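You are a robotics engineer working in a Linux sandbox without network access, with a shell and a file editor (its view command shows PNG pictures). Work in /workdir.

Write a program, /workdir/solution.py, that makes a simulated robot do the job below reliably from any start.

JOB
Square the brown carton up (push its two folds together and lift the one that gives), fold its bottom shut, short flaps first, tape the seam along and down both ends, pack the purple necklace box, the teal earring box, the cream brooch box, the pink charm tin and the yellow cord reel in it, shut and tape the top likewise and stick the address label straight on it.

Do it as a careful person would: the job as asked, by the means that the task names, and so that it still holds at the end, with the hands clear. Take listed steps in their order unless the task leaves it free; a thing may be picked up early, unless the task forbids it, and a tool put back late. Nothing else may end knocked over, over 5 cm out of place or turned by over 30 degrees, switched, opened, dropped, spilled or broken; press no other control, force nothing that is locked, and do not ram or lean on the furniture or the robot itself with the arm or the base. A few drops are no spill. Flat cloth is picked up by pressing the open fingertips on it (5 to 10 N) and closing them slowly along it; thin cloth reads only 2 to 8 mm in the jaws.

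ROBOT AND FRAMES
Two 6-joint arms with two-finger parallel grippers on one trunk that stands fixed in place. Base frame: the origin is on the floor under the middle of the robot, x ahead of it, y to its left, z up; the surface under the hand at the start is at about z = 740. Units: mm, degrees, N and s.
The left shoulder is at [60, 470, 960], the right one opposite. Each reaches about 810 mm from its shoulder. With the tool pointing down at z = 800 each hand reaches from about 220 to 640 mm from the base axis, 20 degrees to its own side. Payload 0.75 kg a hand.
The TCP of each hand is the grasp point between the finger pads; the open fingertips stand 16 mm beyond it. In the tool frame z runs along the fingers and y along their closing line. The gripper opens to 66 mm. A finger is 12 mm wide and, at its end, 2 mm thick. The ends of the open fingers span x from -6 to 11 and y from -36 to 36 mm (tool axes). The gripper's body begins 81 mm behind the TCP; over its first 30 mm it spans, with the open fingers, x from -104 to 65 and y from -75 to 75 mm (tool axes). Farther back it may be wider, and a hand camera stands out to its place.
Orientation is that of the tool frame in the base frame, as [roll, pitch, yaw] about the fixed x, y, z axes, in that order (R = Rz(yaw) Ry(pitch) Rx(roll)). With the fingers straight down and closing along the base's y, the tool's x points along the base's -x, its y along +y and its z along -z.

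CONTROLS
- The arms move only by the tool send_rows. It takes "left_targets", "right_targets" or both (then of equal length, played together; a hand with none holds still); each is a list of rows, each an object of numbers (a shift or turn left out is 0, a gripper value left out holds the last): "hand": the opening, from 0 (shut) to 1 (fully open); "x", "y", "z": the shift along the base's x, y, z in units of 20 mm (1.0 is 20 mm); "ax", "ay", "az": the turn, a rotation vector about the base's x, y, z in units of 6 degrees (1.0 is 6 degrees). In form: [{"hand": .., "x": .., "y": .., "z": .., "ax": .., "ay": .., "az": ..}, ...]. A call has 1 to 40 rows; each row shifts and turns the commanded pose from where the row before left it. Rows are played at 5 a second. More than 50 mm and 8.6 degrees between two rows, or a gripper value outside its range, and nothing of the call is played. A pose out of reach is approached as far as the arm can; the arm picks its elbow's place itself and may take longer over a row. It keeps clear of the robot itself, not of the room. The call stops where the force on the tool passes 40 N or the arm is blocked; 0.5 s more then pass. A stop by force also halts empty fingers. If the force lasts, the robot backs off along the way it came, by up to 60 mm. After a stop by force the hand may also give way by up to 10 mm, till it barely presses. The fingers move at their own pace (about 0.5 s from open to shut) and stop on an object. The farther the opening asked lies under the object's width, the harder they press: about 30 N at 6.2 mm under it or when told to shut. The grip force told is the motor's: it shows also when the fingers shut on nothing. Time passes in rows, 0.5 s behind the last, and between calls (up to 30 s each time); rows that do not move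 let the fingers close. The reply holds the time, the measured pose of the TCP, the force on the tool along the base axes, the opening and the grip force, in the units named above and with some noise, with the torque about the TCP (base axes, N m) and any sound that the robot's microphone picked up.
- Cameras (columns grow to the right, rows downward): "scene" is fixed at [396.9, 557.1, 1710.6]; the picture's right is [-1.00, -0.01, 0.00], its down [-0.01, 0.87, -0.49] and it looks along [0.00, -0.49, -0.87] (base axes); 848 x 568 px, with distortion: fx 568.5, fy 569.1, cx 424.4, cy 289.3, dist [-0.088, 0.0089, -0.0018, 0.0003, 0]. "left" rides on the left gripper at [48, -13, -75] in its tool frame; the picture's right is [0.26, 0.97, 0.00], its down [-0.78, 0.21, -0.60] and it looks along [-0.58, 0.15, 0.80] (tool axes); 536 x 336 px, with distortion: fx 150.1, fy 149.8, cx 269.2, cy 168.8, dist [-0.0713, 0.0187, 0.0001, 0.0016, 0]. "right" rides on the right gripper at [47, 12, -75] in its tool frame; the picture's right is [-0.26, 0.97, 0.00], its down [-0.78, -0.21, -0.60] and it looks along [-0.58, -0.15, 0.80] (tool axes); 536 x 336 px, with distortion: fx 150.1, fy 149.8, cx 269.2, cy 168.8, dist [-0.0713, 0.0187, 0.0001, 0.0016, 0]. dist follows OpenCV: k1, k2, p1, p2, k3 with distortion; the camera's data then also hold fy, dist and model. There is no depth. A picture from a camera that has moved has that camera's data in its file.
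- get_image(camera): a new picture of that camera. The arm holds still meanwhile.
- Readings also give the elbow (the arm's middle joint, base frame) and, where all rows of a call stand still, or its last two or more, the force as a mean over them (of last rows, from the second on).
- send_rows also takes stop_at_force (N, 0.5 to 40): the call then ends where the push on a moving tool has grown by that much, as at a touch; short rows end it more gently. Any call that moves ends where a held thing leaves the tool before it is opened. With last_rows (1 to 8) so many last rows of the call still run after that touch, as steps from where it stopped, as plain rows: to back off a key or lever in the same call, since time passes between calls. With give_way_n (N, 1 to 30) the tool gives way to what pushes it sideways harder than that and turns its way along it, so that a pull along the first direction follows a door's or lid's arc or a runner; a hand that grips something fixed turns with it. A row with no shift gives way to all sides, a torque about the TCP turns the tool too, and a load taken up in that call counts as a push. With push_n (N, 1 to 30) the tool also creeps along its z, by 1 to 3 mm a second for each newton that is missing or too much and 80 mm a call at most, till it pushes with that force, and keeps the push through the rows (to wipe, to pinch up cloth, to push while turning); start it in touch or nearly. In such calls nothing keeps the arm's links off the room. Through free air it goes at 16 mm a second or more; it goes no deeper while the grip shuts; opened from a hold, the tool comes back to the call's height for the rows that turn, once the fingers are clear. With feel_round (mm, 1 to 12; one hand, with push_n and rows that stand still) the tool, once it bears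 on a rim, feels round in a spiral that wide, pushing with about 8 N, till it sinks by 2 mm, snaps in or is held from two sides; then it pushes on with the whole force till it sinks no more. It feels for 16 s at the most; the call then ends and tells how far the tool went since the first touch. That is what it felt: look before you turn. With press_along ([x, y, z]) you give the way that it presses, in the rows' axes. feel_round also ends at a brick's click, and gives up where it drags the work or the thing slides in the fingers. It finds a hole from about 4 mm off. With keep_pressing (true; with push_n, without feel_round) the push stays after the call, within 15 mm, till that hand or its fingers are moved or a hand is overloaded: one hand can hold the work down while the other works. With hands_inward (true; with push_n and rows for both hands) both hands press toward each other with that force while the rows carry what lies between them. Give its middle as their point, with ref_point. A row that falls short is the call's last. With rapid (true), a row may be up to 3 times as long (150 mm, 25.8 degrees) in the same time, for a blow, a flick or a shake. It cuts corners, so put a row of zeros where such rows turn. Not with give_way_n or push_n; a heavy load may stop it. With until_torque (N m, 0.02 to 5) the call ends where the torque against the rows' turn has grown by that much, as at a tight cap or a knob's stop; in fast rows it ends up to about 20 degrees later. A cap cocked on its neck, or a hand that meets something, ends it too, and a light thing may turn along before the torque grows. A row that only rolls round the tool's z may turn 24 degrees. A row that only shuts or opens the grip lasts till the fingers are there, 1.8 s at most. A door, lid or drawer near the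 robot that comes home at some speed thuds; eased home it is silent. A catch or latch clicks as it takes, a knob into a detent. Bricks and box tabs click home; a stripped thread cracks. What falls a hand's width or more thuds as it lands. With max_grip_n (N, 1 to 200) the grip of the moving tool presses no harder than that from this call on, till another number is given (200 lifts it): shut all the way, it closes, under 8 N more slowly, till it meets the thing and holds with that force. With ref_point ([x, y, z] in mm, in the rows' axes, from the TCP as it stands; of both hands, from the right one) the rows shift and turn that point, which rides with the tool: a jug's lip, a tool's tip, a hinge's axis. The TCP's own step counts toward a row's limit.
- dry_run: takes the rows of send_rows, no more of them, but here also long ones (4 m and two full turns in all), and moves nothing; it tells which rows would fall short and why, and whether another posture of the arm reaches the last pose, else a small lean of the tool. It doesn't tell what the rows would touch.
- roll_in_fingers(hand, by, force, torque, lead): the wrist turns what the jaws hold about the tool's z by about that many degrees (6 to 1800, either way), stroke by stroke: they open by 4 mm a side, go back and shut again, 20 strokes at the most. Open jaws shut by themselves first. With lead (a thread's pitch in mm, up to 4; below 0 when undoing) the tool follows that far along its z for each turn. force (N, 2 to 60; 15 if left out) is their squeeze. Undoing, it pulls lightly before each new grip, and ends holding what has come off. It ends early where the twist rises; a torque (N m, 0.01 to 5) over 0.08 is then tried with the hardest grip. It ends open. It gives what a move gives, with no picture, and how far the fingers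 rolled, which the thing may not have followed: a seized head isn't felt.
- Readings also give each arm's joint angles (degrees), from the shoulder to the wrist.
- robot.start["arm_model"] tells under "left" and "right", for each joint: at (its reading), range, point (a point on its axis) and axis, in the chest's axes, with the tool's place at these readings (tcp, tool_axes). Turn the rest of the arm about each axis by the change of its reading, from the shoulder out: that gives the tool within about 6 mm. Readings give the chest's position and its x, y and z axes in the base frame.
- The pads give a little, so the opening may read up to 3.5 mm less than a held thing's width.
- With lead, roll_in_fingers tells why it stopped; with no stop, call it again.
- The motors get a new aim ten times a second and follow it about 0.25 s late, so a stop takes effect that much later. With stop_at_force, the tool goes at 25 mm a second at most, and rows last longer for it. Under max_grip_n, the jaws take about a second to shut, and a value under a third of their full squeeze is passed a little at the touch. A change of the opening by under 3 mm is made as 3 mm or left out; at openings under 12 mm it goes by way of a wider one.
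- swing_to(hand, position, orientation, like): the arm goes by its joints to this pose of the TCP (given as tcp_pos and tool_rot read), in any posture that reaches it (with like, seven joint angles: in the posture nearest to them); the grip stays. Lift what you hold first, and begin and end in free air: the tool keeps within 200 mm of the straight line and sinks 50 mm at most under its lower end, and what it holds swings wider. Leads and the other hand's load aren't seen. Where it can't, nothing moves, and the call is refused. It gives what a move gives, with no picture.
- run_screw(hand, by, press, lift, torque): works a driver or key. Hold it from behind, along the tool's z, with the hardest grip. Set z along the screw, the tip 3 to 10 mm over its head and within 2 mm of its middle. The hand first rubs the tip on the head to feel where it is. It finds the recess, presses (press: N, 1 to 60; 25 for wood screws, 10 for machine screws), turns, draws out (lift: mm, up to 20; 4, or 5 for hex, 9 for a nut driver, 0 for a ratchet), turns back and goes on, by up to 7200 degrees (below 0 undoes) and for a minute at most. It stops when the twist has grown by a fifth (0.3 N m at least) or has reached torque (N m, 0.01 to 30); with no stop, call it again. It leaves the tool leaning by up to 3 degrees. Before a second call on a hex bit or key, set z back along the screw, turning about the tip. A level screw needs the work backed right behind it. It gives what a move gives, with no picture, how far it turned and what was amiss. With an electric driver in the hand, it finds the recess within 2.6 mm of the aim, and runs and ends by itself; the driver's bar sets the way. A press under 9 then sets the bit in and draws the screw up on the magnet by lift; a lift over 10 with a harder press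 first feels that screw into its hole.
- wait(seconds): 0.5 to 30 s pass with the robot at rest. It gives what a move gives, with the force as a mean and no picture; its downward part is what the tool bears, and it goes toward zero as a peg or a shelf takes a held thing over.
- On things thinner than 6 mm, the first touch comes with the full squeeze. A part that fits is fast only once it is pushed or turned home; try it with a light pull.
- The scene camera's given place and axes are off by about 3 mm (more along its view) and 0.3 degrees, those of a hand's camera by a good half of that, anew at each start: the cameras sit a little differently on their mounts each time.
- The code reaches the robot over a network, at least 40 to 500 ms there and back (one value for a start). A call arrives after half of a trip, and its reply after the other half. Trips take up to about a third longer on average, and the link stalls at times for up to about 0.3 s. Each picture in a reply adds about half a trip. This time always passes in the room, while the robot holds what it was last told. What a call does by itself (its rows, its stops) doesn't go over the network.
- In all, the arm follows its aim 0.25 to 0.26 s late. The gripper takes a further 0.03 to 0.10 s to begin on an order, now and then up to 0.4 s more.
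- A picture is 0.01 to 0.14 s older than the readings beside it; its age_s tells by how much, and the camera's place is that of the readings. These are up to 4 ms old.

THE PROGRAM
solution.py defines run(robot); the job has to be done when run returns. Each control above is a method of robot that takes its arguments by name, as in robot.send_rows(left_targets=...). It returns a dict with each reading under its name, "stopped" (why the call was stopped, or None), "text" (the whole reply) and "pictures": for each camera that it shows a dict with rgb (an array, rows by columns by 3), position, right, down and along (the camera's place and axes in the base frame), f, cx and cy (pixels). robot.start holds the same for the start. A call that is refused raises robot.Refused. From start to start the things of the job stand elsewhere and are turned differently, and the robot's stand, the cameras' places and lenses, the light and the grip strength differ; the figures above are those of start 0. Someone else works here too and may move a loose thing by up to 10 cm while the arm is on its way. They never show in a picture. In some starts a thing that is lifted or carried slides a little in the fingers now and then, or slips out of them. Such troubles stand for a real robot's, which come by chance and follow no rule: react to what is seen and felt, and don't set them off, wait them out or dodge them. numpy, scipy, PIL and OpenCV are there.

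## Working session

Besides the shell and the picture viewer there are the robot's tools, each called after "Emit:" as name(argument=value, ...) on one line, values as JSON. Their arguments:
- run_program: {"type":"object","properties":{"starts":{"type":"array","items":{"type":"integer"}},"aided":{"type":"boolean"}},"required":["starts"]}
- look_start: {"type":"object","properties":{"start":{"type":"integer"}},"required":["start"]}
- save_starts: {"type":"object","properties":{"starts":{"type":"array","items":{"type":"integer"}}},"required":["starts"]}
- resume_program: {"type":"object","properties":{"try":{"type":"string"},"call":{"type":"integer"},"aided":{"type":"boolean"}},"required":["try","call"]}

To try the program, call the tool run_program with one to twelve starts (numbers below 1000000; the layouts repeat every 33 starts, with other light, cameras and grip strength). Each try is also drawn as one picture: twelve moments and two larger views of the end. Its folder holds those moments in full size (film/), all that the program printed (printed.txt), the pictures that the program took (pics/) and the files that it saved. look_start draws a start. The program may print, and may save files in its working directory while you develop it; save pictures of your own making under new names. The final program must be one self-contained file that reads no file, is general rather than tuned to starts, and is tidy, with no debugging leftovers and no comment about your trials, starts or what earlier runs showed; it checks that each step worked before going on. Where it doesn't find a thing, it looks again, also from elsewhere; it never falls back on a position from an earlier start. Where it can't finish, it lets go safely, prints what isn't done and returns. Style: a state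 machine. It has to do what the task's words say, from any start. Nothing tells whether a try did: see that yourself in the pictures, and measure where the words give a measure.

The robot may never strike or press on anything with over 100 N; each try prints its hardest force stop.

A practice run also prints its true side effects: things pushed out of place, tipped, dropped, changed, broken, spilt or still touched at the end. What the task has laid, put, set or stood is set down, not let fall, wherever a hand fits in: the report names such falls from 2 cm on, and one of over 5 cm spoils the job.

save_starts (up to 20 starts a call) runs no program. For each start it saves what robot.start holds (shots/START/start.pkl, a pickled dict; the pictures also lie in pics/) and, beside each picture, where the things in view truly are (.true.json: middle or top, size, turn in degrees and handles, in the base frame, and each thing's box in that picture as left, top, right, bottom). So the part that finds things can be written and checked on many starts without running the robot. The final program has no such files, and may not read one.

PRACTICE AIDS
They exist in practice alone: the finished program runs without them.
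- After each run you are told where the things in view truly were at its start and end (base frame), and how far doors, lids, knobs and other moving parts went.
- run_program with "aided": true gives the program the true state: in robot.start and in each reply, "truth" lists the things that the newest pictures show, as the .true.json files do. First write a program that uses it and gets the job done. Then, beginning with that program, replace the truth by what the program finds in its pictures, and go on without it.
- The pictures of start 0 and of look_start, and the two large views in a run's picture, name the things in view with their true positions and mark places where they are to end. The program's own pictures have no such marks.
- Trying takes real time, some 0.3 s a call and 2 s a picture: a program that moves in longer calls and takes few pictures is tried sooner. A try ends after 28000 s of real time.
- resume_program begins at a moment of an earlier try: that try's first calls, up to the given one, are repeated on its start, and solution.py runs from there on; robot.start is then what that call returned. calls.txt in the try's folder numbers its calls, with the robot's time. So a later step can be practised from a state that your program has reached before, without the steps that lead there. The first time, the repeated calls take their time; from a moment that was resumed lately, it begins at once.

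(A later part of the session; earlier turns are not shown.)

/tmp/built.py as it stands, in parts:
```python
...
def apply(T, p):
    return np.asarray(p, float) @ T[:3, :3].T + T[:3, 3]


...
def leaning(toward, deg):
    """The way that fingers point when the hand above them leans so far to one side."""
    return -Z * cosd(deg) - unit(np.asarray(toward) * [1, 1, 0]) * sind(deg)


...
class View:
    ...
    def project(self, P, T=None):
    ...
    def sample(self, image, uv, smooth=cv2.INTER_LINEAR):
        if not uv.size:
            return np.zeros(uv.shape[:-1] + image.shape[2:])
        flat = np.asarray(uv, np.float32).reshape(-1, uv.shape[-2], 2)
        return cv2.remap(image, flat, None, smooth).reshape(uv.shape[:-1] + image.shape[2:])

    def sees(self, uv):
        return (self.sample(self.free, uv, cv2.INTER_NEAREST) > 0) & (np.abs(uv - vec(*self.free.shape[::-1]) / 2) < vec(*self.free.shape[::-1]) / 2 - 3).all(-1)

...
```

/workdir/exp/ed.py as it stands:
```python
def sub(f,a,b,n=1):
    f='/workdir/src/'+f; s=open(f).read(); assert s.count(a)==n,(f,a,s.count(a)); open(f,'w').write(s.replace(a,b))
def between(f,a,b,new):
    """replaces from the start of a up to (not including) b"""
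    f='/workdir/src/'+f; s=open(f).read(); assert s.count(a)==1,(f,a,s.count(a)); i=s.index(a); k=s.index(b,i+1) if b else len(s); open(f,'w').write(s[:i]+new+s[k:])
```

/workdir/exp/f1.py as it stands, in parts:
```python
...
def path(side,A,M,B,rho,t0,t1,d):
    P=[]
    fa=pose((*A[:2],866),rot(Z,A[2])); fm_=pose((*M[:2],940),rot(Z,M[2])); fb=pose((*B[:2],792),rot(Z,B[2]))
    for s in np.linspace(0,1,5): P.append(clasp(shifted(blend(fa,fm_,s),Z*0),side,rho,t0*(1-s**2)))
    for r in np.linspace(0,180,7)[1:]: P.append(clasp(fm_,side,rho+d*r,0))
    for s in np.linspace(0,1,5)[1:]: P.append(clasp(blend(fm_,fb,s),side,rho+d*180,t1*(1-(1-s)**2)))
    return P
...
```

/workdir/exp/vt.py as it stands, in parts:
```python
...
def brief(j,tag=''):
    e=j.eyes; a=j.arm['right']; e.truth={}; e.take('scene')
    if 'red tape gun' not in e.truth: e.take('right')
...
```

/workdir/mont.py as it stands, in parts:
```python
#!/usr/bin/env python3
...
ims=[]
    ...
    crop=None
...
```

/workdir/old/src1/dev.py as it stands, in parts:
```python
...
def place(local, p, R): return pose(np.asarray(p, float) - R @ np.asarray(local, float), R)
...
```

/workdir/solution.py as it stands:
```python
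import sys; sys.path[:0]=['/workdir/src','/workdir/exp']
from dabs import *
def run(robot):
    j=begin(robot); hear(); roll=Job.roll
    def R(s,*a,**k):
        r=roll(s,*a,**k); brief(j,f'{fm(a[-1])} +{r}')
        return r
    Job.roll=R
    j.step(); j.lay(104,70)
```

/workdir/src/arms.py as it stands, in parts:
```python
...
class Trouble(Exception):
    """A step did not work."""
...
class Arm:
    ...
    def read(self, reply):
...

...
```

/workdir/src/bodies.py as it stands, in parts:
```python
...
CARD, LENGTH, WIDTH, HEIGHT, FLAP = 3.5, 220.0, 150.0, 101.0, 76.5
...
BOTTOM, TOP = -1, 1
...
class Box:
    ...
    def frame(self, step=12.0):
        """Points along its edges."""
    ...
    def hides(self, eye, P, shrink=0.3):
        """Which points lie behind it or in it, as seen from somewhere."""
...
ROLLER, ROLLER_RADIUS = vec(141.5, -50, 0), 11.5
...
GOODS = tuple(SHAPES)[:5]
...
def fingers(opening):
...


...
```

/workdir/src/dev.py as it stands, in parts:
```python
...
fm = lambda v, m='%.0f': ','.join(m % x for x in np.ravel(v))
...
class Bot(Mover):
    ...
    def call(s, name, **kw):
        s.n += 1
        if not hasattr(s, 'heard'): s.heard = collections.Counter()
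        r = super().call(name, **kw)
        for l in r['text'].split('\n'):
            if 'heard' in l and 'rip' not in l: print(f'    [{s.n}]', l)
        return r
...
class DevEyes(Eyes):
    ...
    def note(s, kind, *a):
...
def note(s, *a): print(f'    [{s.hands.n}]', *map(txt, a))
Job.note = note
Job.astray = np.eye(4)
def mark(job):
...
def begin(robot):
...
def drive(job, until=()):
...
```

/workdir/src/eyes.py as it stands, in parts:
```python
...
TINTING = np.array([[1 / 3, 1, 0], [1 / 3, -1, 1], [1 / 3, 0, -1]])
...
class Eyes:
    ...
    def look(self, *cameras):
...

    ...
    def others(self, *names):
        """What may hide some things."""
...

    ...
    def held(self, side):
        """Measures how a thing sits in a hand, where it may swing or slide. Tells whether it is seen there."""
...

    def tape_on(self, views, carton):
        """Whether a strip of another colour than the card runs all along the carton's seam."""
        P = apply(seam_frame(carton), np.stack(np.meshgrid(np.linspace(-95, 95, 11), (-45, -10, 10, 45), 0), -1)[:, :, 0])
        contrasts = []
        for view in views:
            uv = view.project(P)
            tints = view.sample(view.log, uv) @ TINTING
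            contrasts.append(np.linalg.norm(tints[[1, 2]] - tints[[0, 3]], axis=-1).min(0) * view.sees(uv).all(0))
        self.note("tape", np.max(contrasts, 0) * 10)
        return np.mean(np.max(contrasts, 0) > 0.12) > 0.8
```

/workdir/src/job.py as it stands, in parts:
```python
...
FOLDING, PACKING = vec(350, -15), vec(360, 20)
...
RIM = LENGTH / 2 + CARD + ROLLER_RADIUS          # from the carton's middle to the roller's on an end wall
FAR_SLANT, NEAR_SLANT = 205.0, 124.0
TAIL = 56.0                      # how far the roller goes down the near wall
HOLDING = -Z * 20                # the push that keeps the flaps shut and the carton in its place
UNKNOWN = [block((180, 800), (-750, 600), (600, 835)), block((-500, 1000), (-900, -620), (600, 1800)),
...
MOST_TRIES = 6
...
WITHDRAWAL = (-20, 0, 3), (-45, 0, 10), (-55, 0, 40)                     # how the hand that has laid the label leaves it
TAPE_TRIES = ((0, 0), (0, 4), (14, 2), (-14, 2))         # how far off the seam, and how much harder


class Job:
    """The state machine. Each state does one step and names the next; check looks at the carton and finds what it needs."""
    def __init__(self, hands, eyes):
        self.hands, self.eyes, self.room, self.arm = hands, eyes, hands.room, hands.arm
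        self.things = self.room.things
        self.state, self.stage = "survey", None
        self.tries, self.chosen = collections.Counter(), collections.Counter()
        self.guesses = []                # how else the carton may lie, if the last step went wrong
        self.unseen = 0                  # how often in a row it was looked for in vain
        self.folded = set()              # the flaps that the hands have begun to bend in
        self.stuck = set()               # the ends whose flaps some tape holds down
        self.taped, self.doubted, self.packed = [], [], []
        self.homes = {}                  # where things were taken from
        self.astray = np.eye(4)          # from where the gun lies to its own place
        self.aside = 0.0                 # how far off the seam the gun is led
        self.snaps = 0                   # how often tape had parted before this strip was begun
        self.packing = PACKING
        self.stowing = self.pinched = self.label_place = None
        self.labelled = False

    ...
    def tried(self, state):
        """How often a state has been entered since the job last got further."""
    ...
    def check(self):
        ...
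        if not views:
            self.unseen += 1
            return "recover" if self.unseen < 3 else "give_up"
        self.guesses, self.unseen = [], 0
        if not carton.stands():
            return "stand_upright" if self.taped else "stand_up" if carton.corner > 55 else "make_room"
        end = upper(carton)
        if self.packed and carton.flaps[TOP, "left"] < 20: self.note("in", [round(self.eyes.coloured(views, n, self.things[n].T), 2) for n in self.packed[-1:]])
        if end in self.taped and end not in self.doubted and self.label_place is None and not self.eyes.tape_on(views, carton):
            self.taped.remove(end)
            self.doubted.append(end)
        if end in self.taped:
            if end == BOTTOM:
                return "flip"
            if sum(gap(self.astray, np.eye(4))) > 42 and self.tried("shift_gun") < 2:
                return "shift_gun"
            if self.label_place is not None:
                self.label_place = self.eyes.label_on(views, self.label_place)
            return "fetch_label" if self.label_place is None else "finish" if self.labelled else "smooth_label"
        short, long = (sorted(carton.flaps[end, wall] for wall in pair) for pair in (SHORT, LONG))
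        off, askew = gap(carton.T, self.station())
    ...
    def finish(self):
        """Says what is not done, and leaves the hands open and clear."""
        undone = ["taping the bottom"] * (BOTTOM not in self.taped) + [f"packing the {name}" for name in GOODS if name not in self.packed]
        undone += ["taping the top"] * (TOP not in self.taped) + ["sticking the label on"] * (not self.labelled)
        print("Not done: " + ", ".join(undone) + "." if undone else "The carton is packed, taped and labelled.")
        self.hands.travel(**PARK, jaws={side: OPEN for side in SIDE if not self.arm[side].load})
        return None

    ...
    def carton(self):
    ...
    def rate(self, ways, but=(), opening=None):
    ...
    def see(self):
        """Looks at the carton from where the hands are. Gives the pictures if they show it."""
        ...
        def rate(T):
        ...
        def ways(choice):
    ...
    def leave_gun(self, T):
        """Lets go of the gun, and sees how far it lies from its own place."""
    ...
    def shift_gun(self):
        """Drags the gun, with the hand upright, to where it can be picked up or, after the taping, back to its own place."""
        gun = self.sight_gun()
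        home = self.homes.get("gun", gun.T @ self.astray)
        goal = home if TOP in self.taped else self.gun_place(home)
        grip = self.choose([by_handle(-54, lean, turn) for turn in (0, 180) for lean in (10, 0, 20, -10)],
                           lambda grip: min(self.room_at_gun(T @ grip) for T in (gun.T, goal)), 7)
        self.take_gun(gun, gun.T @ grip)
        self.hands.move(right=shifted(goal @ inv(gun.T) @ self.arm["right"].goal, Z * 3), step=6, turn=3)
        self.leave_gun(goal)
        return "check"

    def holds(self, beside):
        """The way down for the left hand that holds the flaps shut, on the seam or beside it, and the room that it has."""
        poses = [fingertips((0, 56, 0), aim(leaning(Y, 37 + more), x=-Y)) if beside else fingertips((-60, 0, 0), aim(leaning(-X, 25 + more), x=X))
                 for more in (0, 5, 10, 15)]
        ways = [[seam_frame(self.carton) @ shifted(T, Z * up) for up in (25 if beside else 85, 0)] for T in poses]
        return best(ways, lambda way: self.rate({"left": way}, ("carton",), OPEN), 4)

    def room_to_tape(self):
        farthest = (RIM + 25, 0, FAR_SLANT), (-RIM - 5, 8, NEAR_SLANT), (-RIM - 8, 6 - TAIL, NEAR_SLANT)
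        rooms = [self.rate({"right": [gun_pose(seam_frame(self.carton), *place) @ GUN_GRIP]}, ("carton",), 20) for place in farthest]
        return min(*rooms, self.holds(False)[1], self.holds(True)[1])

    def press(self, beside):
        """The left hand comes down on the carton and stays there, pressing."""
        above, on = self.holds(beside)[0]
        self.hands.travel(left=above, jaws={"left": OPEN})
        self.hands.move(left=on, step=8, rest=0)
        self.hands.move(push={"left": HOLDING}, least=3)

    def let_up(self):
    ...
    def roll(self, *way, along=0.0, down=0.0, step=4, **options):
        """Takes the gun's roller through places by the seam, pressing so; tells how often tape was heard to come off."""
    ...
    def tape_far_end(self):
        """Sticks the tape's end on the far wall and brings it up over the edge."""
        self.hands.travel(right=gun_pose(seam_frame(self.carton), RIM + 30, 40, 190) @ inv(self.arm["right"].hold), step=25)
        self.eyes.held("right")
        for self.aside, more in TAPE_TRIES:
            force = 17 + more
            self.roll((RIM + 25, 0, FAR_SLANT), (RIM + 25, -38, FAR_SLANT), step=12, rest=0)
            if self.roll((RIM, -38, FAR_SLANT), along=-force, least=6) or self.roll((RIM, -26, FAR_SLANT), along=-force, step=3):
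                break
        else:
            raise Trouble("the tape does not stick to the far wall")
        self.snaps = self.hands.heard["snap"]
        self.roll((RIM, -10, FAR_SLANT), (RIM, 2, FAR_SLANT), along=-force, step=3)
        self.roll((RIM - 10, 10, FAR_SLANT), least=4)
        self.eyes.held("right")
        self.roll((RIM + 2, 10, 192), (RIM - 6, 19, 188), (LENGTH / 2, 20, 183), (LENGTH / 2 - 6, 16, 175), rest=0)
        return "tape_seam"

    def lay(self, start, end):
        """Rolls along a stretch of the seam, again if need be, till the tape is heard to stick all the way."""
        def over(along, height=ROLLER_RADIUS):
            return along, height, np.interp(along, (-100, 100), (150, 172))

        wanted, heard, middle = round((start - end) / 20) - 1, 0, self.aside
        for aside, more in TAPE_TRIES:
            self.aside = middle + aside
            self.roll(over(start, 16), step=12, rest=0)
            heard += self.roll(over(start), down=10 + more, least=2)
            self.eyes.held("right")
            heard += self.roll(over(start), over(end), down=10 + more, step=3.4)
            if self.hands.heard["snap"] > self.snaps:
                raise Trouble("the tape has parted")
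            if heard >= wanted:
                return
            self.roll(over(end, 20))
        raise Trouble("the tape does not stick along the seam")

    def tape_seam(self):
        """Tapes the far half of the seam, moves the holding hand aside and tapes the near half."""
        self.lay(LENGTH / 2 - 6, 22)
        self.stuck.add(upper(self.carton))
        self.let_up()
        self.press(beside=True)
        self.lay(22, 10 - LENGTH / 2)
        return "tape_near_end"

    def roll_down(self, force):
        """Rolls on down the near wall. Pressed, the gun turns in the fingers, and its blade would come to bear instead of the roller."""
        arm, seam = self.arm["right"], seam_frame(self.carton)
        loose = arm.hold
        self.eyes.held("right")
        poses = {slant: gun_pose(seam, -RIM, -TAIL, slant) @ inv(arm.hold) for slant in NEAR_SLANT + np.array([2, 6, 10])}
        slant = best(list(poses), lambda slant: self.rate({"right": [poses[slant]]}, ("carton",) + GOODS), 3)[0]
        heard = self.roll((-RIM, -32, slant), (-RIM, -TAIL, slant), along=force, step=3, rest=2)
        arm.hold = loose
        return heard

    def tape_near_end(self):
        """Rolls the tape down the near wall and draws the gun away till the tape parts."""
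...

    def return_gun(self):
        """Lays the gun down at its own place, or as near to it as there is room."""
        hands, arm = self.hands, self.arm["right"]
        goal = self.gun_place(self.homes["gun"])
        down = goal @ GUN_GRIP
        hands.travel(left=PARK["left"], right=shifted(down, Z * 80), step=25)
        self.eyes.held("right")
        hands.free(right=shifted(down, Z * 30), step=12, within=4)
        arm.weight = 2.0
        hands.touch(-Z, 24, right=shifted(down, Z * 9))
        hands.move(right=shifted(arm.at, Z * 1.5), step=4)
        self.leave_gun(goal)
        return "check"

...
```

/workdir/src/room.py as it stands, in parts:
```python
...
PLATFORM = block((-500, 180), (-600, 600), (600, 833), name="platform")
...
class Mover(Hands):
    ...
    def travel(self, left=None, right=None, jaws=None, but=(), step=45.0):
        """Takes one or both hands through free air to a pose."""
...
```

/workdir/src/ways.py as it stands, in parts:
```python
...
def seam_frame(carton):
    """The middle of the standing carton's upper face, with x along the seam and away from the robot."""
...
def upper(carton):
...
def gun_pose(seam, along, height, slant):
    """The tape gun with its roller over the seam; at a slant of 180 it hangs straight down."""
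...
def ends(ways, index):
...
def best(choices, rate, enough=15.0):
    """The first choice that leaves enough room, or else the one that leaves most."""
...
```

View /workdir/v/m.png

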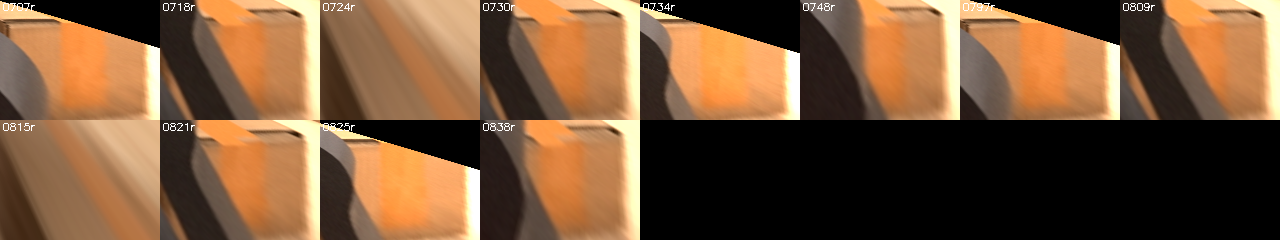

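Emit:
resume_program(try="135_start107", call=668, aided=true)

```text
start 107: the program crashed; ended at 1461 s after 26 calls; force stops 0; side effects: order carton back top is still touched; order carton front top is still touched; order gun is still touched; picture: runs/138_start107/film.png
truly, at the start (base frame, mm): brown carton middle [439.0, 102.0, 742.0], turned -79.0 degrees; purple necklace box middle [390.0, 424.0, 765.0], turned 67.0 degrees; brown carton inside top [396.0, 93.0, 818.0], turned -79.0 degrees; teal earring box middle [468.0, 345.0, 767.0], turned 67.0 degrees; cream brooch box middle [500.0, 433.0, 766.0], turned 67.0 degrees; pink charm tin middle [562.0, 311.0, 768.0], turned 70.0 degrees; yellow cord reel middle [594.0, 400.0, 769.0], turned 70.0 degrees; address label middle [447.0, -462.0, 815.0], turned -76.0 degrees; brown carton back bottom flap middle [380.0, -62.0, 751.0], turned to 0.0 degrees (shut 90.0, open 0.0); brown carton front bottom flap middle [352.0, 85.0, 742.0], turned to 0.0 degrees (shut 90.0, open 0.0); brown carton back wall middle [467.0, -46.0, 751.0], turned to 178.0 degrees (shut 90.0, open 0.0); brown carton left bottom flap middle [350.0, 121.0, 748.0], turned to 0.0 degrees (shut 90.0, open 0.0); brown carton left wall middle [433.0, 136.0, 748.0], turned to 2.0 degrees (shut 90.0, open 0.0); brown carton back top flap middle [554.0, -29.0, 751.0], turned to 0.0 degrees (shut 90.0, open 0.0); brown carton front top flap middle [527.0, 118.0, 742.0], turned to 0.0 degrees (shut 90.0, open 0.0); brown carton left top flap middle [516.0, 152.0, 748.0], turned to 0.0 degrees (shut 90.0, open 0.0)
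truly, at the end (base frame, mm): brown carton middle [392.0, 10.0, 792.0], turned -33.0 degrees; purple necklace box middle [375.0, -68.0, 760.0], turned 58.0 degrees; address label middle [447.0, -462.0, 815.0], turned -76.0 degrees; brown carton left top flap middle [291.0, -15.0, 836.0], turned to 95.2 degrees (shut 90.0, open 0.0); red tape gun middle [430.0, -108.0, 1005.0], turned -38.0 degrees; brown carton front top flap middle [371.0, -22.0, 843.0], turned to 90.5 degrees (shut 90.0, open 0.0); brown carton back top flap middle [334.0, -90.0, 843.0], turned to 90.3 degrees (shut 90.0, open 0.0); brown carton left wall middle [259.0, 5.0, 792.0], turned to 87.5 degrees (shut 90.0, open 0.0); brown carton left bottom flap middle [292.0, -15.0, 745.0], turned to 89.7 degrees (shut 90.0, open 0.0); brown carton back wall middle [313.0, -122.0, 792.0], turned to 92.5 degrees (shut 90.0, open 0.0); brown carton front bottom flap middle [371.0, -22.0, 742.0], turned to 90.0 degrees (shut 90.0, open 0.0); brown carton back bottom flap middle [334.0, -90.0, 742.0], turned to 90.0 degrees (shut 90.0, open 0.0); brown carton right top flap middle [413.0, -98.0, 836.0], turned to 94.6 degrees (shut 90.0, open 0.0); brown carton right bottom flap middle [413.0, -98.0, 745.0], turned to 89.7 degrees (shut 90.0, open 0.0)
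truly, parts that move: brown carton back bottom flap turns from 90 (shut) to 0 (open) degrees: 0 at the start, 0 to 90.4 on the way, 90 at the end; brown carton front bottom flap turns from 90 (shut) to 0 (open) degrees: 0 at the start, 0 to 90.5 on the way, 90 at the end; brown carton back wall turns from 90 (shut) to 0 (open) degrees: 178 at the start, 92.5 to 178 on the way, 92.5 at the end; brown carton left bottom flap turns from 90 (shut) to 0 (open) degrees: 0 at the start, 0 to 96.3 on the way, 89.7 at the end; brown carton left wall turns from 90 (shut) to 0 (open) degrees: 2 at the start, 2 to 87.5 on the way, 87.5 at the end; brown carton back top flap turns from 90 (shut) to 0 (open) degrees: 0 at the start, 0 to 90.3 on the way, 90.3 at the end; brown carton front top flap turns from 90 (shut) to 0 (open) degrees: 0 at the start, -115.8 to 90.5 on the way, 90.5 at the end; brown carton left top flap turns from 90 (shut) to 0 (open) degrees: 0 at the start, 0 to 95.2 on the way, 95.2 at the end
150,-38,205 +0 at 152,-3,-40 true 154,-4,-44 sl 203 yaw 1.0 tilt 1.0 j 21.8 rips 16
  [675] heard: rip, snap, rip
125,-38,205 +2 at 108,1,-42 true 127,3,-56 sl 196 yaw 2.2 tilt 0.8 j 23.2 rips 18
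  [677] heard: snap, rip, rip
125,2,205 +2 at 107,2,-1 true 125,5,-15 sl 197 yaw 2.0 tilt 1.0 j 23.2 rips 20
115,10,205 +0 at 117,-4,6 true 127,-3,-4 sl 200 yaw -1.1 tilt 1.8 j 22.2 rips 20
104,16,175 +0 at 103,-2,14 true 98,-2,13 sl 177 yaw 0.9 tilt 0.8 j 21.8 rips 20
104,16,172 +0 at 104,-2,14 true 101,-2,13 sl 173 yaw -0.3 tilt 0.9 j 21.8 rips 20
104,12,172 +1 at 105,-2,13 true 100,-3,12 sl 173 yaw 1.7 tilt 1.0 j 21.8 rips 21
70,12,169 +1 at 72,-3,12 true 71,-3,12 sl 169 yaw 0.3 tilt 1.0 j 21.8 rips 22
Traceback (most recent call last):
  File "solution.py", line 9, in run
    j.step(); j.lay(104,70)
              ~~~~~^^^^^^^^
  File "/workdir/src/job.py", line 692, in lay
    raise Trouble("the tape has parted")
arms.Trouble: the tape has parted
```

```bash
cd /workdir; cp -r src old/src_138; cat exp/ed.py; cat src/mock.py; grep -n "platform" src/*.py | head; sed -n 1,60p src/room.py
```

```text
def sub(f,a,b,n=1):
    f='/workdir/src/'+f; s=open(f).read(); assert s.count(a)==n,(f,a,s.count(a)); open(f,'w').write(s.replace(a,b))
def between(f,a,b,new):
    """replaces from the start of a up to (not including) b"""
    f='/workdir/src/'+f; s=open(f).read(); assert s.count(a)==1,(f,a,s.count(a)); i=s.index(a); k=s.index(b,i+1) if b else len(s); open(f,'w').write(s[:i]+new+s[k:])
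"""A kinematic stand-in for the robot, to check reach and clearance offline."""
from dev import *
class MockHands(Mover):
    n = 0; rows = 0
    def __init__(s, start):
        s.robot = None; s.reply = dict(start, text=''); s.arm = {side: Arm(side, start) for side in SIDE}; s.room = Room(s.arm); s.worst = {}; s.heard = collections.Counter()
    def play(s, joints, jaws, **o):
        for side, v in jaws.items(): s.arm[side].opening = v
        s.n += 1; s.rows += len(next(iter(joints.values()))) + 3
        for side, run in joints.items():
            a = s.arm[side]; Q = np.array([q for q, p in run])
            s.keep('ease ' + side[0], s.room.ease(side, Q))
            s.keep('jump ' + side[0], 40 - np.abs(np.diff(np.vstack([a.aimed, Q]), axis=0)).max())
            names = {}
            for b in s.room.boxes(('carton', 'table')): names.setdefault(b.name, []).append(b)
            s.keep('self ' + side[0], s.room.clearance(side, Q, []).min())
            for n, bs in names.items(): s.keep(n + ' ' + side[0], s.room.clearance(side, Q, bs, most=20).min() if s.room.clearance(side, Q, [], most=20).min() >= 20 else 99)
            o = other(side); Qo = [q for q, p in joints[o]] if o in joints else [s.arm[o].aimed] * len(Q)
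            s.keep('arms', min(s.room.clearance(side, Q[i], body(s.arm[o], Qo[i]))[0] for i in range(0, len(Q), 2)))
        for side, run in joints.items():
            a = s.arm[side]; a.aimed = run[-1][0].copy(); a.q = a.aimed.copy(); a.raw = forward(side, a.q)[0]; a.push = run[-1][1]
            a.jaws = a.opening; a.force = 0 * Z; a.lost = False
        s.heard.update(rip=3, snap=1)
    def touch(s, way, most, left=None, right=None, **o): return s.move(left=left, right=right) or True
    def keep(s, k, v): s.worst[k] = min(s.worst.get(k, 99), v)
    def show(s, *a, **k): pass
class MockEyes:
    def __init__(s, hands, truth): s.hands = hands; s.things = hands.room.things; s.truth = truth
    def look(s, *a): return [0]
    def survey(s, views):
        if 'carton' in s.truth: s.things.update(s.truth); return
        s.things.update(true_things(s.truth)); s.things['carton'] = carton_true(s.truth); s.things['easel'] = Thing('easel', pose((690, -50, TABLE)))
    def carton(s, *a, **k): return s.things['carton']
    def thing(s, *a): return True
    def held(s, *a, **k): return True
    def tape_on(s, *a): return True
    def hanging(s, *a): return None
    def coloured(s, *a): return 0
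    def label_on(s, v, T): return T
Job.seize = lambda s, w, *sides, **o: s.hands.grip(**{h: w for h in sides})
def layout(n):
    if os.path.exists(f'/workdir/layouts/{n}.pkl'): return pickle.load(open(f'/workdir/layouts/{n}.pkl', 'rb'))
    out = json.load(open(f'/workdir/layouts/{n}.json'))
    out.setdefault('red tape gun', dict(centre=[440, -305, 769], yaw=0))
    out.setdefault('brown carton', dict(centre=[457,46,742],yaw=-100))
    if 'grey project board' not in out:
        t=out['purple necklace box']; out['grey project board']=dict(centre=list(vec(*t['centre'][:2],745)+rot(Z,t['yaw'])@vec(5.3,-105.3,0)),yaw=t['yaw']+3)
    return out
def mock(n, until=('finish',), verbose=True, limit=8):
    hands = MockHands(pickle.load(open(f'/workdir/shots/{n}/start.pkl', 'rb'))); job = Job(hands, MockEyes(hands, layout(n))); job.note = (lambda *a: print('     ', *map(txt, a))) if 'NOTE' in os.environ else lambda *a: None
    seen = collections.Counter()
    while job.state and job.state not in until:
        hands.worst = {}; st = job.state; t = time.time(); r0 = hands.rows
        job.stage = st, len(job.taped), len(job.packed); job.tries[job.stage] += 1
        try: job.state = getattr(job, st)()
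        except Trouble as e: print(n, st, 'TROUBLE', e); break
        seen[st] += 1
        if st != 'check' and seen[st] > 9: print(n, st, 'LOOP'); break
        bad = {k: round(v) for k, v in hands.worst.items() if v < (limit if k[:4] != 'ease' else 2) and not ('goods' in st and k[:-2] in GOODS and v > -11) and k[:-2] not in dict(fetch_gun=['gun'], fetch_label=['label', 'feeder']).get(st, ())}
        if verbose or bad: print(n, st, bad, '%.1fs cpu, %.0f s' % (time.time() - t, (hands.rows - r0) / 5) if verbose else '')
    return job
if __name__ == '__main__':
    for n in eval(sys.argv[1]): mock(n, sys.argv[2].split(',') if len(sys.argv) > 2 else ('finish',), len(sys.argv) > 3)
src/eyes.py:143:        return self.room.boxes(("table", "platform", "odds", "side wall") + names) + held
src/room.py:5:PLATFORM = block((-500, 180), (-600, 600), (600, 833), name="platform")
src/room.py:10:GUARD = 8.0                                 # how near to its own platform the robot lets an arm come
from arms import *

# ---------------------------------------------------------------- room

PLATFORM = block((-500, 180), (-600, 600), (600, 833), name="platform")
LEVER = vec(8, 7, 6, 2.5, 3.5, 1.5)        # about how many mm of the hand's way one degree of each joint makes
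ROAMING = np.array([[-110, -70, 25, -165, 10, -168], [110, 68, 165, 165, 118, 168]], float)
REACH = 590.0
GIRTH = np.r_[85, np.full(12, 40)]          # the radius of the arm at its elbow, and elsewhere
GUARD = 8.0                                 # how near to its own platform the robot lets an arm come


def other(side):
    return "left" if side == "right" else "right"


def body(arm, q=None, loaded=True):
    """An arm with what it holds, as boxes."""
    q = arm.aimed if q is None else q
    _, elbow, wrist = forward(arm.side, q + arm.offsets)
    parts = PALM + finger_boxes(arm.opening) + [part.moved(arm.hold) for part in (arm.load.parts if arm.load and loaded else ())]
    T = arm.true(q)
    return [part.moved(T, "hand") for part in parts] + [beam(shoulder(arm.side), elbow, 100), beam(elbow, wrist, 70)]


def off_line(P, a, b):
    """How far points (rows, points, 3) lie from one line piece for each row."""
    a, d = a[:, None], (b - a)[:, None]
    s = np.clip(((P - a) * d).sum(-1) / (d * d).sum(-1), 0, 1)
    return np.linalg.norm(P - a - s[..., None] * d, axis=-1).min(1)


class Room:
    """What stands where, and how the arms get past it."""

    def __init__(self, arms):
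        self.arm = arms
        self.things = {}

    def boxes(self, but=()):
        held = [arm.load for arm in self.arm.values()]
        out = [PLATFORM] + [box for thing in self.things.values() if not any(thing is load for load in held) for box in thing.boxes()]
        return [box for box in out if not any(word in box.name for word in but)]

    def clearance(self, side, Q, boxes, opening=None, most=60.0):
        """For rows of joint readings, how near the arm comes to some boxes, and the hand to its own arm."""
        arm = self.arm[side]
        T, elbow, wrist = forward(side, np.atleast_2d(Q) + arm.offsets)
        local = [fingers(arm.opening if opening is None else opening), PALM_POINTS]
        local = np.vstack(local + [apply(arm.hold, part.frame()) for part in (arm.load.parts if arm.load else ())])
        P = apply(arm.stand, local @ T[:, :3, :3].transpose(0, 2, 1) + T[:, None, :3, 3])
        middle = P.mean(1)
        radius = np.linalg.norm(local - local.mean(0), axis=1).max()
        limbs = np.concatenate([np.linspace(elbow, wrist, 9, axis=1), np.linspace(shoulder(side), elbow, 7, axis=1)[:, 3:]], 1)
        outer = P[:, local[:, 2] > -150]
        base = np.tile(shoulder(side), (len(T), 1))
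        out = np.minimum.reduce([np.full(len(T), most), 2 * (off_line(outer, elbow, wrist) - 25),
                                 off_line(outer, base, elbow) - 50, off_line(P, base, base - Z * 120) - 75])
        for box in boxes:
            near = box.distance(middle) < radius + out
```

```bash
cd /workdir/exp; cat > e.py <<'EOF'
from ed import *
sub('job.py','''FAR_SLANT, NEAR_SLANT = 205.0, 124.0
TAIL = 56.0                      # how far the roller goes down the near wall
''','''FAR_SLANT, NEAR_SLANT = 205.0, 126.0
TAIL = 8, 26, 45                 # how far down the near wall the tape is pressed on
''')
sub('job.py','''# how far off the seam, and how much harder
''','''# how far off the seam, and how much harder
WALL_TRIES = ((0, 7), (0, 10), (4, 12), (-3, 15))        # how much farther down, and how hard
''')
sub('job.py','self.taped, self.doubted, self.packed = [], [], []','self.taped, self.flawed, self.packed = [], [], []')
sub('job.py','''        self.packing = PACKING
''','''        self.laid = False                # whether a strip waits to be inspected
        self.packing = PACKING
''')
between('job.py','        if end in self.taped and end not in self.doubted','        if end in self.taped:\n','''        if self.laid:
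            return "inspect_tape"
''')
between('job.py','        undone = ["taping the bottom"]','        print("Not done','''        whole = set(self.taped) - set(self.flawed)
        undone = ["taping the bottom"] * (BOTTOM not in whole) + [f"packing the {name}" for name in GOODS if name not in self.packed]
        undone += ["taping the top"] * (TOP not in whole) + ["sticking the label on"] * (not self.labelled)
''')
sub('job.py','(-RIM - 8, 6 - TAIL, NEAR_SLANT)','(-RIM - 8, -5 - TAIL[-1], NEAR_SLANT - 2)')
sub('job.py','(-RIM - 5, 8, NEAR_SLANT),','(-RIM - 5, 8, NEAR_SLANT - 2),')
sub('job.py','''            if self.roll((RIM, -38, FAR_SLANT), along=-force, least=6) or self.roll(''','''            if self.roll((RIM, -38, FAR_SLANT), along=-force, least=6) + self.roll(''')
between('job.py','    def lay(self','    def return_gun','''    def lay(self, start, end):
        """Rolls along a stretch of the seam, again if need be, till the tape is heard to stick all the way."""
        def over(along, height=ROLLER_RADIUS):
            return along, height, np.interp(along, (-100, 100), (150, 172))

        wanted, heard, middle = round((start - end) / 20) - 1, 0, self.aside
        for aside, more in TAPE_TRIES:
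            self.aside = middle + aside
            self.roll(over(start + 3, 16), step=12, rest=0)
            heard += self.roll(over(start + 3), down=10 + more, least=2)
            self.eyes.held("right")
            heard += self.roll(over(start), over(end), down=10 + more, step=3.4)
            if heard >= wanted:
                return
            self.roll(over(end, 20))
        raise Trouble("the tape does not stick along the seam")

    def parted(self):
        """Whether the tape has parted before its end, so that a new strip is to be begun."""
        parted = self.hands.heard["snap"] > self.snaps and self.tried("tape_far_end") < 3
        if parted:
            print("The tape has parted; another strip is laid.")
        return parted

    def tape_seam(self):
        """Tapes the far half of the seam, moves the holding hand aside and tapes the near half."""
        self.lay(LENGTH / 2 - 6, 22)
        self.stuck.add(upper(self.carton))
        self.let_up()
        self.press(beside=True)
        self.lay(22, 8 - LENGTH / 2)
        self.roll((8 - LENGTH / 2, 15, 138), least=2)
        if self.parted():
            self.roll((-LENGTH / 2, 60, 155), step=12)
            return "tape_far_end"
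        return "tape_near_end"

    def by_near_wall(self, depth, out=0.0):
        """A place for the roller, with the gun as flat as there is room for the hand; if it stood steeper, its blade would bear instead."""
        seam, hold = seam_frame(self.carton), self.arm["right"].hold
        places = [(-RIM - out, -depth, NEAR_SLANT + more) for more in (0, 4, 8)]
        return best(places, lambda place: self.rate({"right": [gun_pose(seam, *place) @ inv(hold)]}, ("carton",) + GOODS), 3)[0]

    def stick(self, depth):
        """Presses the roller on the near wall, allowing for how the gun turns in the fingers. Tells whether tape is heard to stick."""
        for deeper, force in WALL_TRIES:
            heard = self.roll(self.by_near_wall(depth + deeper), along=force, step=3, least=4, rest=2)
            self.eyes.held("right")
            if heard:
                return True
        return False

    def tape_near_end(self):
        """Presses the tape on down the near wall and draws the gun away till the tape parts."""
        self.eyes.held("right")
        self.roll((6 - RIM, 16, 132), self.by_near_wall(-8, 4), self.by_near_wall(TAIL[0], 5), rest=0)
        stuck = [self.stick(TAIL[0])]
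        self.roll(self.by_near_wall(TAIL[0], 5), least=3, rest=0)           # pressed all the way, the roller could hang on the wall's edge
        self.roll(self.by_near_wall(TAIL[1], 5), rest=0)
        stuck.append(self.stick(TAIL[1]))
        again = self.parted()
        stuck.append(self.stick(TAIL[2]))
        self.roll((-RIM - 25, -25, 134), step=6, rest=0)
        self.roll((-RIM - 30, 20, 144), (-RIM - 10, 60, 157), step=12)
        if not any(stuck):
            raise Trouble("the tape does not stick to the near wall")
        if again:
            return "tape_far_end"
        self.let_up()
        self.laid = True
        return "return_gun"

''')
sub('job.py','''        self.leave_gun(goal)
        return "check"

    # ------------------------------------------------------------ packing
''','''        self.leave_gun(goal)
        return "inspect_tape" if self.laid else "check"

    def inspect_tape(self):
        """Each hand looks at one end of the carton. Over a strip with a gap in it another is laid, three in all."""
        seam, poses = seam_frame(self.carton), {}
        for side in SIDE:
            choices = [seam @ facing_end(side, turn, lean) for lean in (50, 40, 30) for turn in (30, 45, 15)]
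            poses[side] = best(choices, lambda T: self.rate({side: [T]}, (), 0), 12)[0]
        self.hands.travel(**poses, jaws={side: 0 for side in SIDE})
        whole = self.eyes.tape_on(self.see() or self.eyes.look("scene", *SIDE), self.carton)
        self.laid = False
        if not whole:
            print("The tape has a gap.")
        if whole or self.tries[self.stage] > 2 or self.tried("tape_far_end") > MOST_TRIES - 2:
            self.taped.append(upper(self.carton))
            self.flawed += self.taped[-1:] * (not whole)
        return "check"

    # ------------------------------------------------------------ packing
''')
between('eyes.py','    def tape_on',None,'''    def tape_on(self, views, carton):
        """Whether a strip of another colour than the card runs without a gap along the carton's seam and down both its ends."""
        seam, wall = seam_frame(carton), LENGTH / 2 + CARD
        spots = [(X * along, Z) for along in np.linspace(-98, 98, 11)] + [(way * wall - Z * down, way) for way in (X, -X) for down in (14, 32, 50)]
        middles, outward = np.array(spots).transpose(1, 0, 2)
        P, outward = apply(seam, middles + np.outer((-45, -10, 10, 45), Y)[:, None]), outward @ seam[:3, :3].T
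        contrast = np.full(len(spots), np.nan)
        for view in views:
            uv, way = view.project(P), view.T[:3, 3] - P[1]
            seen = view.sees(uv).all(0) & ((way * outward).sum(1) > 0.25 * np.linalg.norm(way, axis=1))
            for box in self.others("carton", *GOODS) + [PLATFORM]:
                seen &= ~box.hides(view.T[:3, 3], P.reshape(-1, 3)).reshape(4, -1).any(0)
            hues = view.sample(view.log, uv) @ TINTING[:, 1:]
            contrast[seen] = np.fmax(contrast, np.linalg.norm(hues[[1, 2], None] - hues[[0, 3]], axis=-1).min((0, 1)))[seen]
        self.note("tape", contrast * 10)
        return not (contrast < 0.14).any()
''')
s=open('/workdir/src/ways.py').read()+'''

def facing_end(side, turn, lean):
    """A hand that looks at the end of the carton that lies to its side, in the seam's frame."""
    out = -X * SIDE[side]
    return place(Z * 150, out * LENGTH / 2, aim(leaning(rot(Z, -turn) @ out, lean), x=Z))
'''
open('/workdir/src/ways.py','w').write(s)
sub('mock.py','s.heard.update(rip=3, snap=1)','s.heard.update(rip=3)')
sub('dev.py',"if 'heard' in l and 'rip' not in l:","if 'heard' in l and set(re.findall(r'\\w+', l)) - {'heard', 'rip'}:")
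sub('dev.py',"Job.astray = np.eye(4)","Job.astray = np.eye(4); Job.laid = False; Job.flawed = []; Job.snaps = 99")
EOF
python3 e.py; cd ../src; python3 mock.py "[4,27]" finish v 2>&1 | grep -E "tape|TROUBLE|LOOP|Error|line [0-9]|gun"
```

```text
4 fetch_gun {} 0.3s cpu, 18 s
4 tape_far_end {} 0.5s cpu, 23 s
4 tape_seam {} 1.0s cpu, 37 s
4 tape_near_end {} 0.4s cpu, 21 s
4 return_gun {'feeder r': 7} 0.6s cpu, 17 s
4 inspect_tape {} 0.1s cpu, 5 s
4 fetch_gun {} 0.3s cpu, 18 s
4 tape_far_end {} 0.5s cpu, 23 s
4 tape_seam {} 1.0s cpu, 37 s
4 tape_near_end {} 0.4s cpu, 21 s
4 return_gun {'feeder r': 7} 0.4s cpu, 16 s
4 inspect_tape {} 0.2s cpu, 6 s
27 fetch_gun {'ease r': -1} 0.3s cpu, 21 s
27 tape_far_end {} 0.5s cpu, 27 s
27 tape_seam {} 1.0s cpu, 37 s
27 tape_near_end {} 0.5s cpu, 21 s
27 return_gun {} 0.7s cpu, 17 s
27 inspect_tape {} 0.2s cpu, 5 s
27 fetch_gun {} 0.3s cpu, 18 s
27 tape_far_end {} 0.4s cpu, 23 s
27 tape_seam {} 0.9s cpu, 37 s
27 tape_near_end {} 0.4s cpu, 21 s
27 return_gun {} 0.4s cpu, 16 s
27 inspect_tape {} 0.2s cpu, 6 s
```

```bash
cd /workdir; cat > exp/trace_tape.txt <<'EOF'
import sys; sys.path[:0]=['/workdir/src','/workdir/exp']
from vt import *
def run(robot):
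    j=begin(robot); roll=Job.roll
    def R(s,*a,**k):
        r=roll(s,*a,**k)
        if k.get('along') or k.get('down'): brief(j,f'{fm(a[-1])} f{k.get("along") or k.get("down")} +{r}')
        return r
    Job.roll=R; Job.note=lambda *a:None
    drive(j,('check','recover'))
EOF
cp exp/trace_tape.txt solution.py
```

```text
(no output)
```

Emit:
resume_program(try="135_start107", call=248, aided=true)

```text
start 107: the program ran to its end; ended at 768 s after 110 calls; force stops 0; side effects: none; picture: runs/139_start107/film.png
truly, at the start (base frame, mm): brown carton middle [439.0, 102.0, 742.0], turned -79.0 degrees; purple necklace box middle [390.0, 424.0, 765.0], turned 67.0 degrees; brown carton inside top [396.0, 93.0, 818.0], turned -79.0 degrees; teal earring box middle [468.0, 345.0, 767.0], turned 67.0 degrees; cream brooch box middle [500.0, 433.0, 766.0], turned 67.0 degrees; pink charm tin middle [562.0, 311.0, 768.0], turned 70.0 degrees; yellow cord reel middle [594.0, 400.0, 769.0], turned 70.0 degrees; address label middle [447.0, -462.0, 815.0], turned -76.0 degrees; brown carton back bottom flap middle [380.0, -62.0, 751.0], turned to 0.0 degrees (shut 90.0, open 0.0); brown carton front bottom flap middle [352.0, 85.0, 742.0], turned to 0.0 degrees (shut 90.0, open 0.0); brown carton back wall middle [467.0, -46.0, 751.0], turned to 178.0 degrees (shut 90.0, open 0.0); brown carton left bottom flap middle [350.0, 121.0, 748.0], turned to 0.0 degrees (shut 90.0, open 0.0); brown carton left wall middle [433.0, 136.0, 748.0], turned to 2.0 degrees (shut 90.0, open 0.0); brown carton back top flap middle [554.0, -29.0, 751.0], turned to 0.0 degrees (shut 90.0, open 0.0); brown carton front top flap middle [527.0, 118.0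, 742.0], turned to 0.0 degrees (shut 90.0, open 0.0); brown carton left top flap middle [516.0, 152.0, 748.0], turned to 0.0 degrees (shut 90.0, open 0.0)
truly, at the end (base frame, mm): brown carton middle [393.0, -1.0, 866.0], turned 147.0 degrees; purple necklace box middle [390.0, 424.0, 765.0], turned 67.0 degrees; brown carton inside top [351.0, -66.0, 911.0], turned 147.0 degrees; teal earring box middle [468.0, 345.0, 767.0], turned 67.0 degrees; cream brooch box middle [500.0, 433.0, 766.0], turned 67.0 degrees; pink charm tin middle [562.0, 311.0, 768.0], turned 70.0 degrees; yellow cord reel middle [594.0, 400.0, 769.0], turned 70.0 degrees; address label middle [447.0, -462.0, 815.0], turned -76.0 degrees; brown carton right bottom flap middle [286.0, -25.0, 909.0], turned to 96.0 degrees (shut 90.0, open 0.0); brown carton left bottom flap middle [411.0, -103.0, 909.0], turned to 96.3 degrees (shut 90.0, open 0.0); brown carton left wall middle [442.0, -125.0, 866.0], turned to 87.4 degrees (shut 90.0, open 0.0); brown carton right wall middle [255.0, -3.0, 866.0], turned to 87.4 degrees (shut 90.0, open 0.0); brown carton front bottom flap middle [372.0, -33.0, 917.0], turned to 90.5 degrees (shut 90.0, open 0.0); brown carton back bottom flap middle [325.0, -95.0, 917.0], turned to 90.3 degrees (shut 90.0, open 0.0); red tape gun middle [482.0, -310.0, 769.0], turned 2.0 degrees; brown carton back wall middle [304.0, -127.0, 866.0], turned to 92.6 degrees (shut 90.0, open 0.0)
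truly, parts that move: brown carton back bottom flap turns from 90 (shut) to 0 (open) degrees: 0 at the start, -0.7 to 90.5 on the way, 90.3 at the end; brown carton front bottom flap turns from 90 (shut) to 0 (open) degrees: 0 at the start, 0 to 90.5 on the way, 90.5 at the end; brown carton back wall turns from 90 (shut) to 0 (open) degrees: 178 at the start, 45 to 178 on the way, 92.6 at the end; brown carton left bottom flap turns from 90 (shut) to 0 (open) degrees: 0 at the start, -0.5 to 160.9 on the way, 96.3 at the end; brown carton left wall turns from 90 (shut) to 0 (open) degrees: 2 at the start, 2 to 135 on the way, 87.4 at the end; brown carton back top flap turns from 90 (shut) to 0 (open) degrees: 0 at the start, -0.7 to 5.6 on the way, 1.2 at the end; brown carton front top flap turns from 90 (shut) to 0 (open) degrees: 0 at the start, -0.2 to 4.2 on the way, 0.2 at the end; brown carton left top flap turns from 90 (shut) to 0 (open) degrees: 0 at the start, -0.3 to 2.1 on the way, 1.4 at the end
125,-38,205 f-17 +1 at 109,3,-41 true 128,4,-55 sl 196 yaw 2.5 tilt 0.4 j 23.3 rips 1
125,-26,205 f-17 +0 at 108,3,-31 true 128,4,-45 sl 196 yaw 3.8 tilt 0.2 j 23.2 rips 1
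125,2,205 f-17 +2 at 108,3,-0 true 127,3,-14 sl 196 yaw 4.3 tilt -0.2 j 23.2 rips 3
[265] t=622 tape_seam
107,12,172 f10 +1 at 108,-1,11 true 99,-1,12 sl 175 yaw 1.1 tilt -0.0 j 21.8 rips 4
22,12,163 f10 +4 at 22,-3,11 true 22,-2,11 sl 164 yaw -1.3 tilt -0.0 j 21.8 rips 8
25,12,164 f10 +0 at 25,-4,10 true 24,-1,12 sl 165 yaw -2.2 tilt -0.0 j 21.8 rips 9
-102,12,150 f10 +8 at -99,-1,8 true -94,2,12 sl 148 yaw -0.0 tilt 0.9 j 21.8 rips 17
[289] t=675 tape_near_end
-125,-8,126 f7 +0 at -120,-1,-13 true -127,0,-18 sl 131 yaw -2.5 tilt -0.1 j 22.2 rips 17
-125,-8,126 f10 +1 at -118,-1,-14 true -126,0,-20 sl 131 yaw -3.0 tilt -0.0 j 23.3 rips 18
-125,-26,126 f7 +0 at -124,-1,-33 true -127,1,-33 sl 129 yaw -2.8 tilt -1.0 j 23.5 rips 18
-125,-26,126 f10 +0 at -124,-1,-32 true -125,1,-31 sl 129 yaw -2.7 tilt -1.0 j 23.8 rips 18
-125,-30,126 f12 +0 at -125,-1,-35 true -126,2,-34 sl 129 yaw -3.2 tilt -2.1 j 24.0 rips 18
-125,-23,126 f15 +0 at -122,2,-32 true -129,5,-35 sl 132 yaw -7.6 tilt -5.0 j 25.3 rips 18
-125,-45,126 f7 +1 at -122,-1,-50 true -125,2,-49 sl 130 yaw -2.9 tilt -1.0 j 25.4 rips 19
    [332] heard: snap
[334] t=726 return_gun
    [351] gun ERR 0,0,0 moved 7 0.303
[352] t=755 inspect_tape
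    [358] c=356,-64,867 yaw=147 th=88 fl=90,98,90,97 off=0/0 0.24 ERR -1,-0,1 180 th 0 fl -0,2,-0,1
    [358] tape 4.8,4.9,4.7,4.8,4.7,4.8,4.8,4.8,4.5,4.3,3.7,4.2,nan,nan,5.9,5.6,5.3
```

Emit:
resume_program(try="135_start107", call=668, aided=true)

```text
start 107: the program ran to its end; ended at 1594 s after 109 calls; force stops 0; side effects: none; picture: runs/140_start107/film.png
truly, at the start (base frame, mm): brown carton middle [439.0, 102.0, 742.0], turned -79.0 degrees; purple necklace box middle [390.0, 424.0, 765.0], turned 67.0 degrees; brown carton inside top [396.0, 93.0, 818.0], turned -79.0 degrees; teal earring box middle [468.0, 345.0, 767.0], turned 67.0 degrees; cream brooch box middle [500.0, 433.0, 766.0], turned 67.0 degrees; pink charm tin middle [562.0, 311.0, 768.0], turned 70.0 degrees; yellow cord reel middle [594.0, 400.0, 769.0], turned 70.0 degrees; address label middle [447.0, -462.0, 815.0], turned -76.0 degrees; brown carton back bottom flap middle [380.0, -62.0, 751.0], turned to 0.0 degrees (shut 90.0, open 0.0); brown carton front bottom flap middle [352.0, 85.0, 742.0], turned to 0.0 degrees (shut 90.0, open 0.0); brown carton back wall middle [467.0, -46.0, 751.0], turned to 178.0 degrees (shut 90.0, open 0.0); brown carton left bottom flap middle [350.0, 121.0, 748.0], turned to 0.0 degrees (shut 90.0, open 0.0); brown carton left wall middle [433.0, 136.0, 748.0], turned to 2.0 degrees (shut 90.0, open 0.0); brown carton back top flap middle [554.0, -29.0, 751.0], turned to 0.0 degrees (shut 90.0, open 0.0); brown carton front top flap middle [527.0, 118.0, 742.0], turned to 0.0 degrees (shut 90.0, open 0.0); brown carton left top flap middle [516.0, 152.0, 748.0], turned to 0.0 degrees (shut 90.0, open 0.0)
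truly, at the end (base frame, mm): brown carton middle [392.0, 10.0, 792.0], turned -33.0 degrees; address label middle [447.0, -462.0, 815.0], turned -76.0 degrees; brown carton left top flap middle [292.0, -15.0, 836.0], turned to 95.2 degrees (shut 90.0, open 0.0); brown carton right top flap middle [413.0, -98.0, 836.0], turned to 94.6 degrees (shut 90.0, open 0.0); brown carton left wall middle [259.0, 5.0, 792.0], turned to 87.4 degrees (shut 90.0, open 0.0); brown carton right wall middle [446.0, -118.0, 792.0], turned to 87.4 degrees (shut 90.0, open 0.0); red tape gun middle [478.0, -303.0, 769.0], turned 1.0 degrees; brown carton front top flap middle [371.0, -22.0, 843.0], turned to 90.4 degrees (shut 90.0, open 0.0); brown carton back top flap middle [334.0, -90.0, 843.0], turned to 90.2 degrees (shut 90.0, open 0.0); brown carton back wall middle [313.0, -122.0, 792.0], turned to 92.6 degrees (shut 90.0, open 0.0); label feeder middle [472.0, -456.0, 777.0], turned -76.0 degrees; carton leaflet middle [823.0, -16.0, 873.0], turned -82.0 degrees; grey project board middle [489.0, 388.0, 745.0], turned 70.0 degrees
truly, parts that move: brown carton back bottom flap turns from 90 (shut) to 0 (open) degrees: 0 at the start, 0 to 0 on the way, 0 at the end; brown carton front bottom flap turns from 90 (shut) to 0 (open) degrees: 0 at the start, 0 to 0 on the way, 0 at the end; brown carton back wall turns from 90 (shut) to 0 (open) degrees: 178 at the start, 92.5 to 178 on the way, 92.6 at the end; brown carton left bottom flap turns from 90 (shut) to 0 (open) degrees: 0 at the start, 0 to 0 on the way, 0 at the end; brown carton left wall turns from 90 (shut) to 0 (open) degrees: 2 at the start, 2 to 87.5 on the way, 87.4 at the end; brown carton back top flap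 turns from 90 (shut) to 0 (open) degrees: 0 at the start, 0 to 90.4 on the way, 90.2 at the end; brown carton front top flap turns from 90 (shut) to 0 (open) degrees: 0 at the start, 0 to 90.5 on the way, 90.4 at the end; brown carton left top flap turns from 90 (shut) to 0 (open) degrees: 0 at the start, 0 to 95.2 on the way, 95.2 at the end
    [674] heard: rip, snap, rip
125,-38,205 f-17 +2 at 107,1,-42 true 126,4,-56 sl 196 yaw 2.2 tilt 0.8 j 23.2 rips 18
    [676] heard: snap, rip
125,-26,205 f-17 +1 at 108,2,-28 true 126,5,-42 sl 196 yaw 2.2 tilt 0.8 j 23.2 rips 19
125,2,205 f-17 +2 at 108,2,-1 true 127,3,-16 sl 196 yaw 2.6 tilt 1.1 j 23.2 rips 21
[685] t=1452 tape_seam
107,12,172 f10 +1 at 108,-0,13 true 102,-1,11 sl 174 yaw 0.3 tilt 0.9 j 21.8 rips 22
22,12,163 f10 +4 at 25,-7,12 true 26,-3,11 sl 163 yaw -1.4 tilt 0.0 j 21.8 rips 26
25,12,164 f10 +0 at 28,-5,12 true 28,-2,12 sl 164 yaw -1.1 tilt 0.1 j 21.8 rips 26
-102,12,150 f10 +6 at -95,-4,10 true -92,-1,12 sl 148 yaw 0.2 tilt 1.0 j 21.8 rips 32
[709] t=1504 tape_near_end
-125,-8,126 f7 +0 at -119,-3,-13 true -128,-2,-21 sl 132 yaw -0.6 tilt 1.0 j 22.4 rips 33
-125,-8,126 f10 +1 at -122,-2,-16 true -129,0,-21 sl 132 yaw -4.0 tilt -1.9 j 23.6 rips 34
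-125,-26,126 f7 +0 at -127,-3,-32 true -128,-1,-31 sl 129 yaw -1.4 tilt -1.0 j 23.8 rips 34
-125,-26,126 f10 +0 at -127,-3,-31 true -128,-1,-31 sl 130 yaw -3.4 tilt -2.0 j 24.0 rips 34
-125,-30,126 f12 +0 at -126,-2,-32 true -128,-2,-33 sl 130 yaw -3.9 tilt -2.1 j 24.4 rips 34
-125,-23,126 f15 +0 at -125,-0,-31 true -130,-1,-34 sl 132 yaw -7.1 tilt -4.0 j 25.9 rips 34
-125,-45,126 f7 +1 at -126,-3,-50 true -127,2,-50 sl 130 yaw -2.5 tilt -3.0 j 26.4 rips 35
    [752] heard: snap
[754] t=1555 return_gun
[771] t=1581 inspect_tape
    [777] c=360,-57,792 yaw=-33 th=88 fl=90,94,90,96 off=0/0 0.24 ERR -0,-0,-0 180 th 0 fl -0,-2,-0,1
    [777] tape 4.9,4.9,4.7,4.9,4.7,4.6,4.7,4.7,4.7,4.4,3.2,3.8,nan,nan,5.7,5.1,5.0
```

```bash
cd /workdir; python3 mont.py m 2 1 runs/139_start107/035[78][lr]*.png runs/140_start107/077[67][lr]*.png
```

```text
(no output)
```

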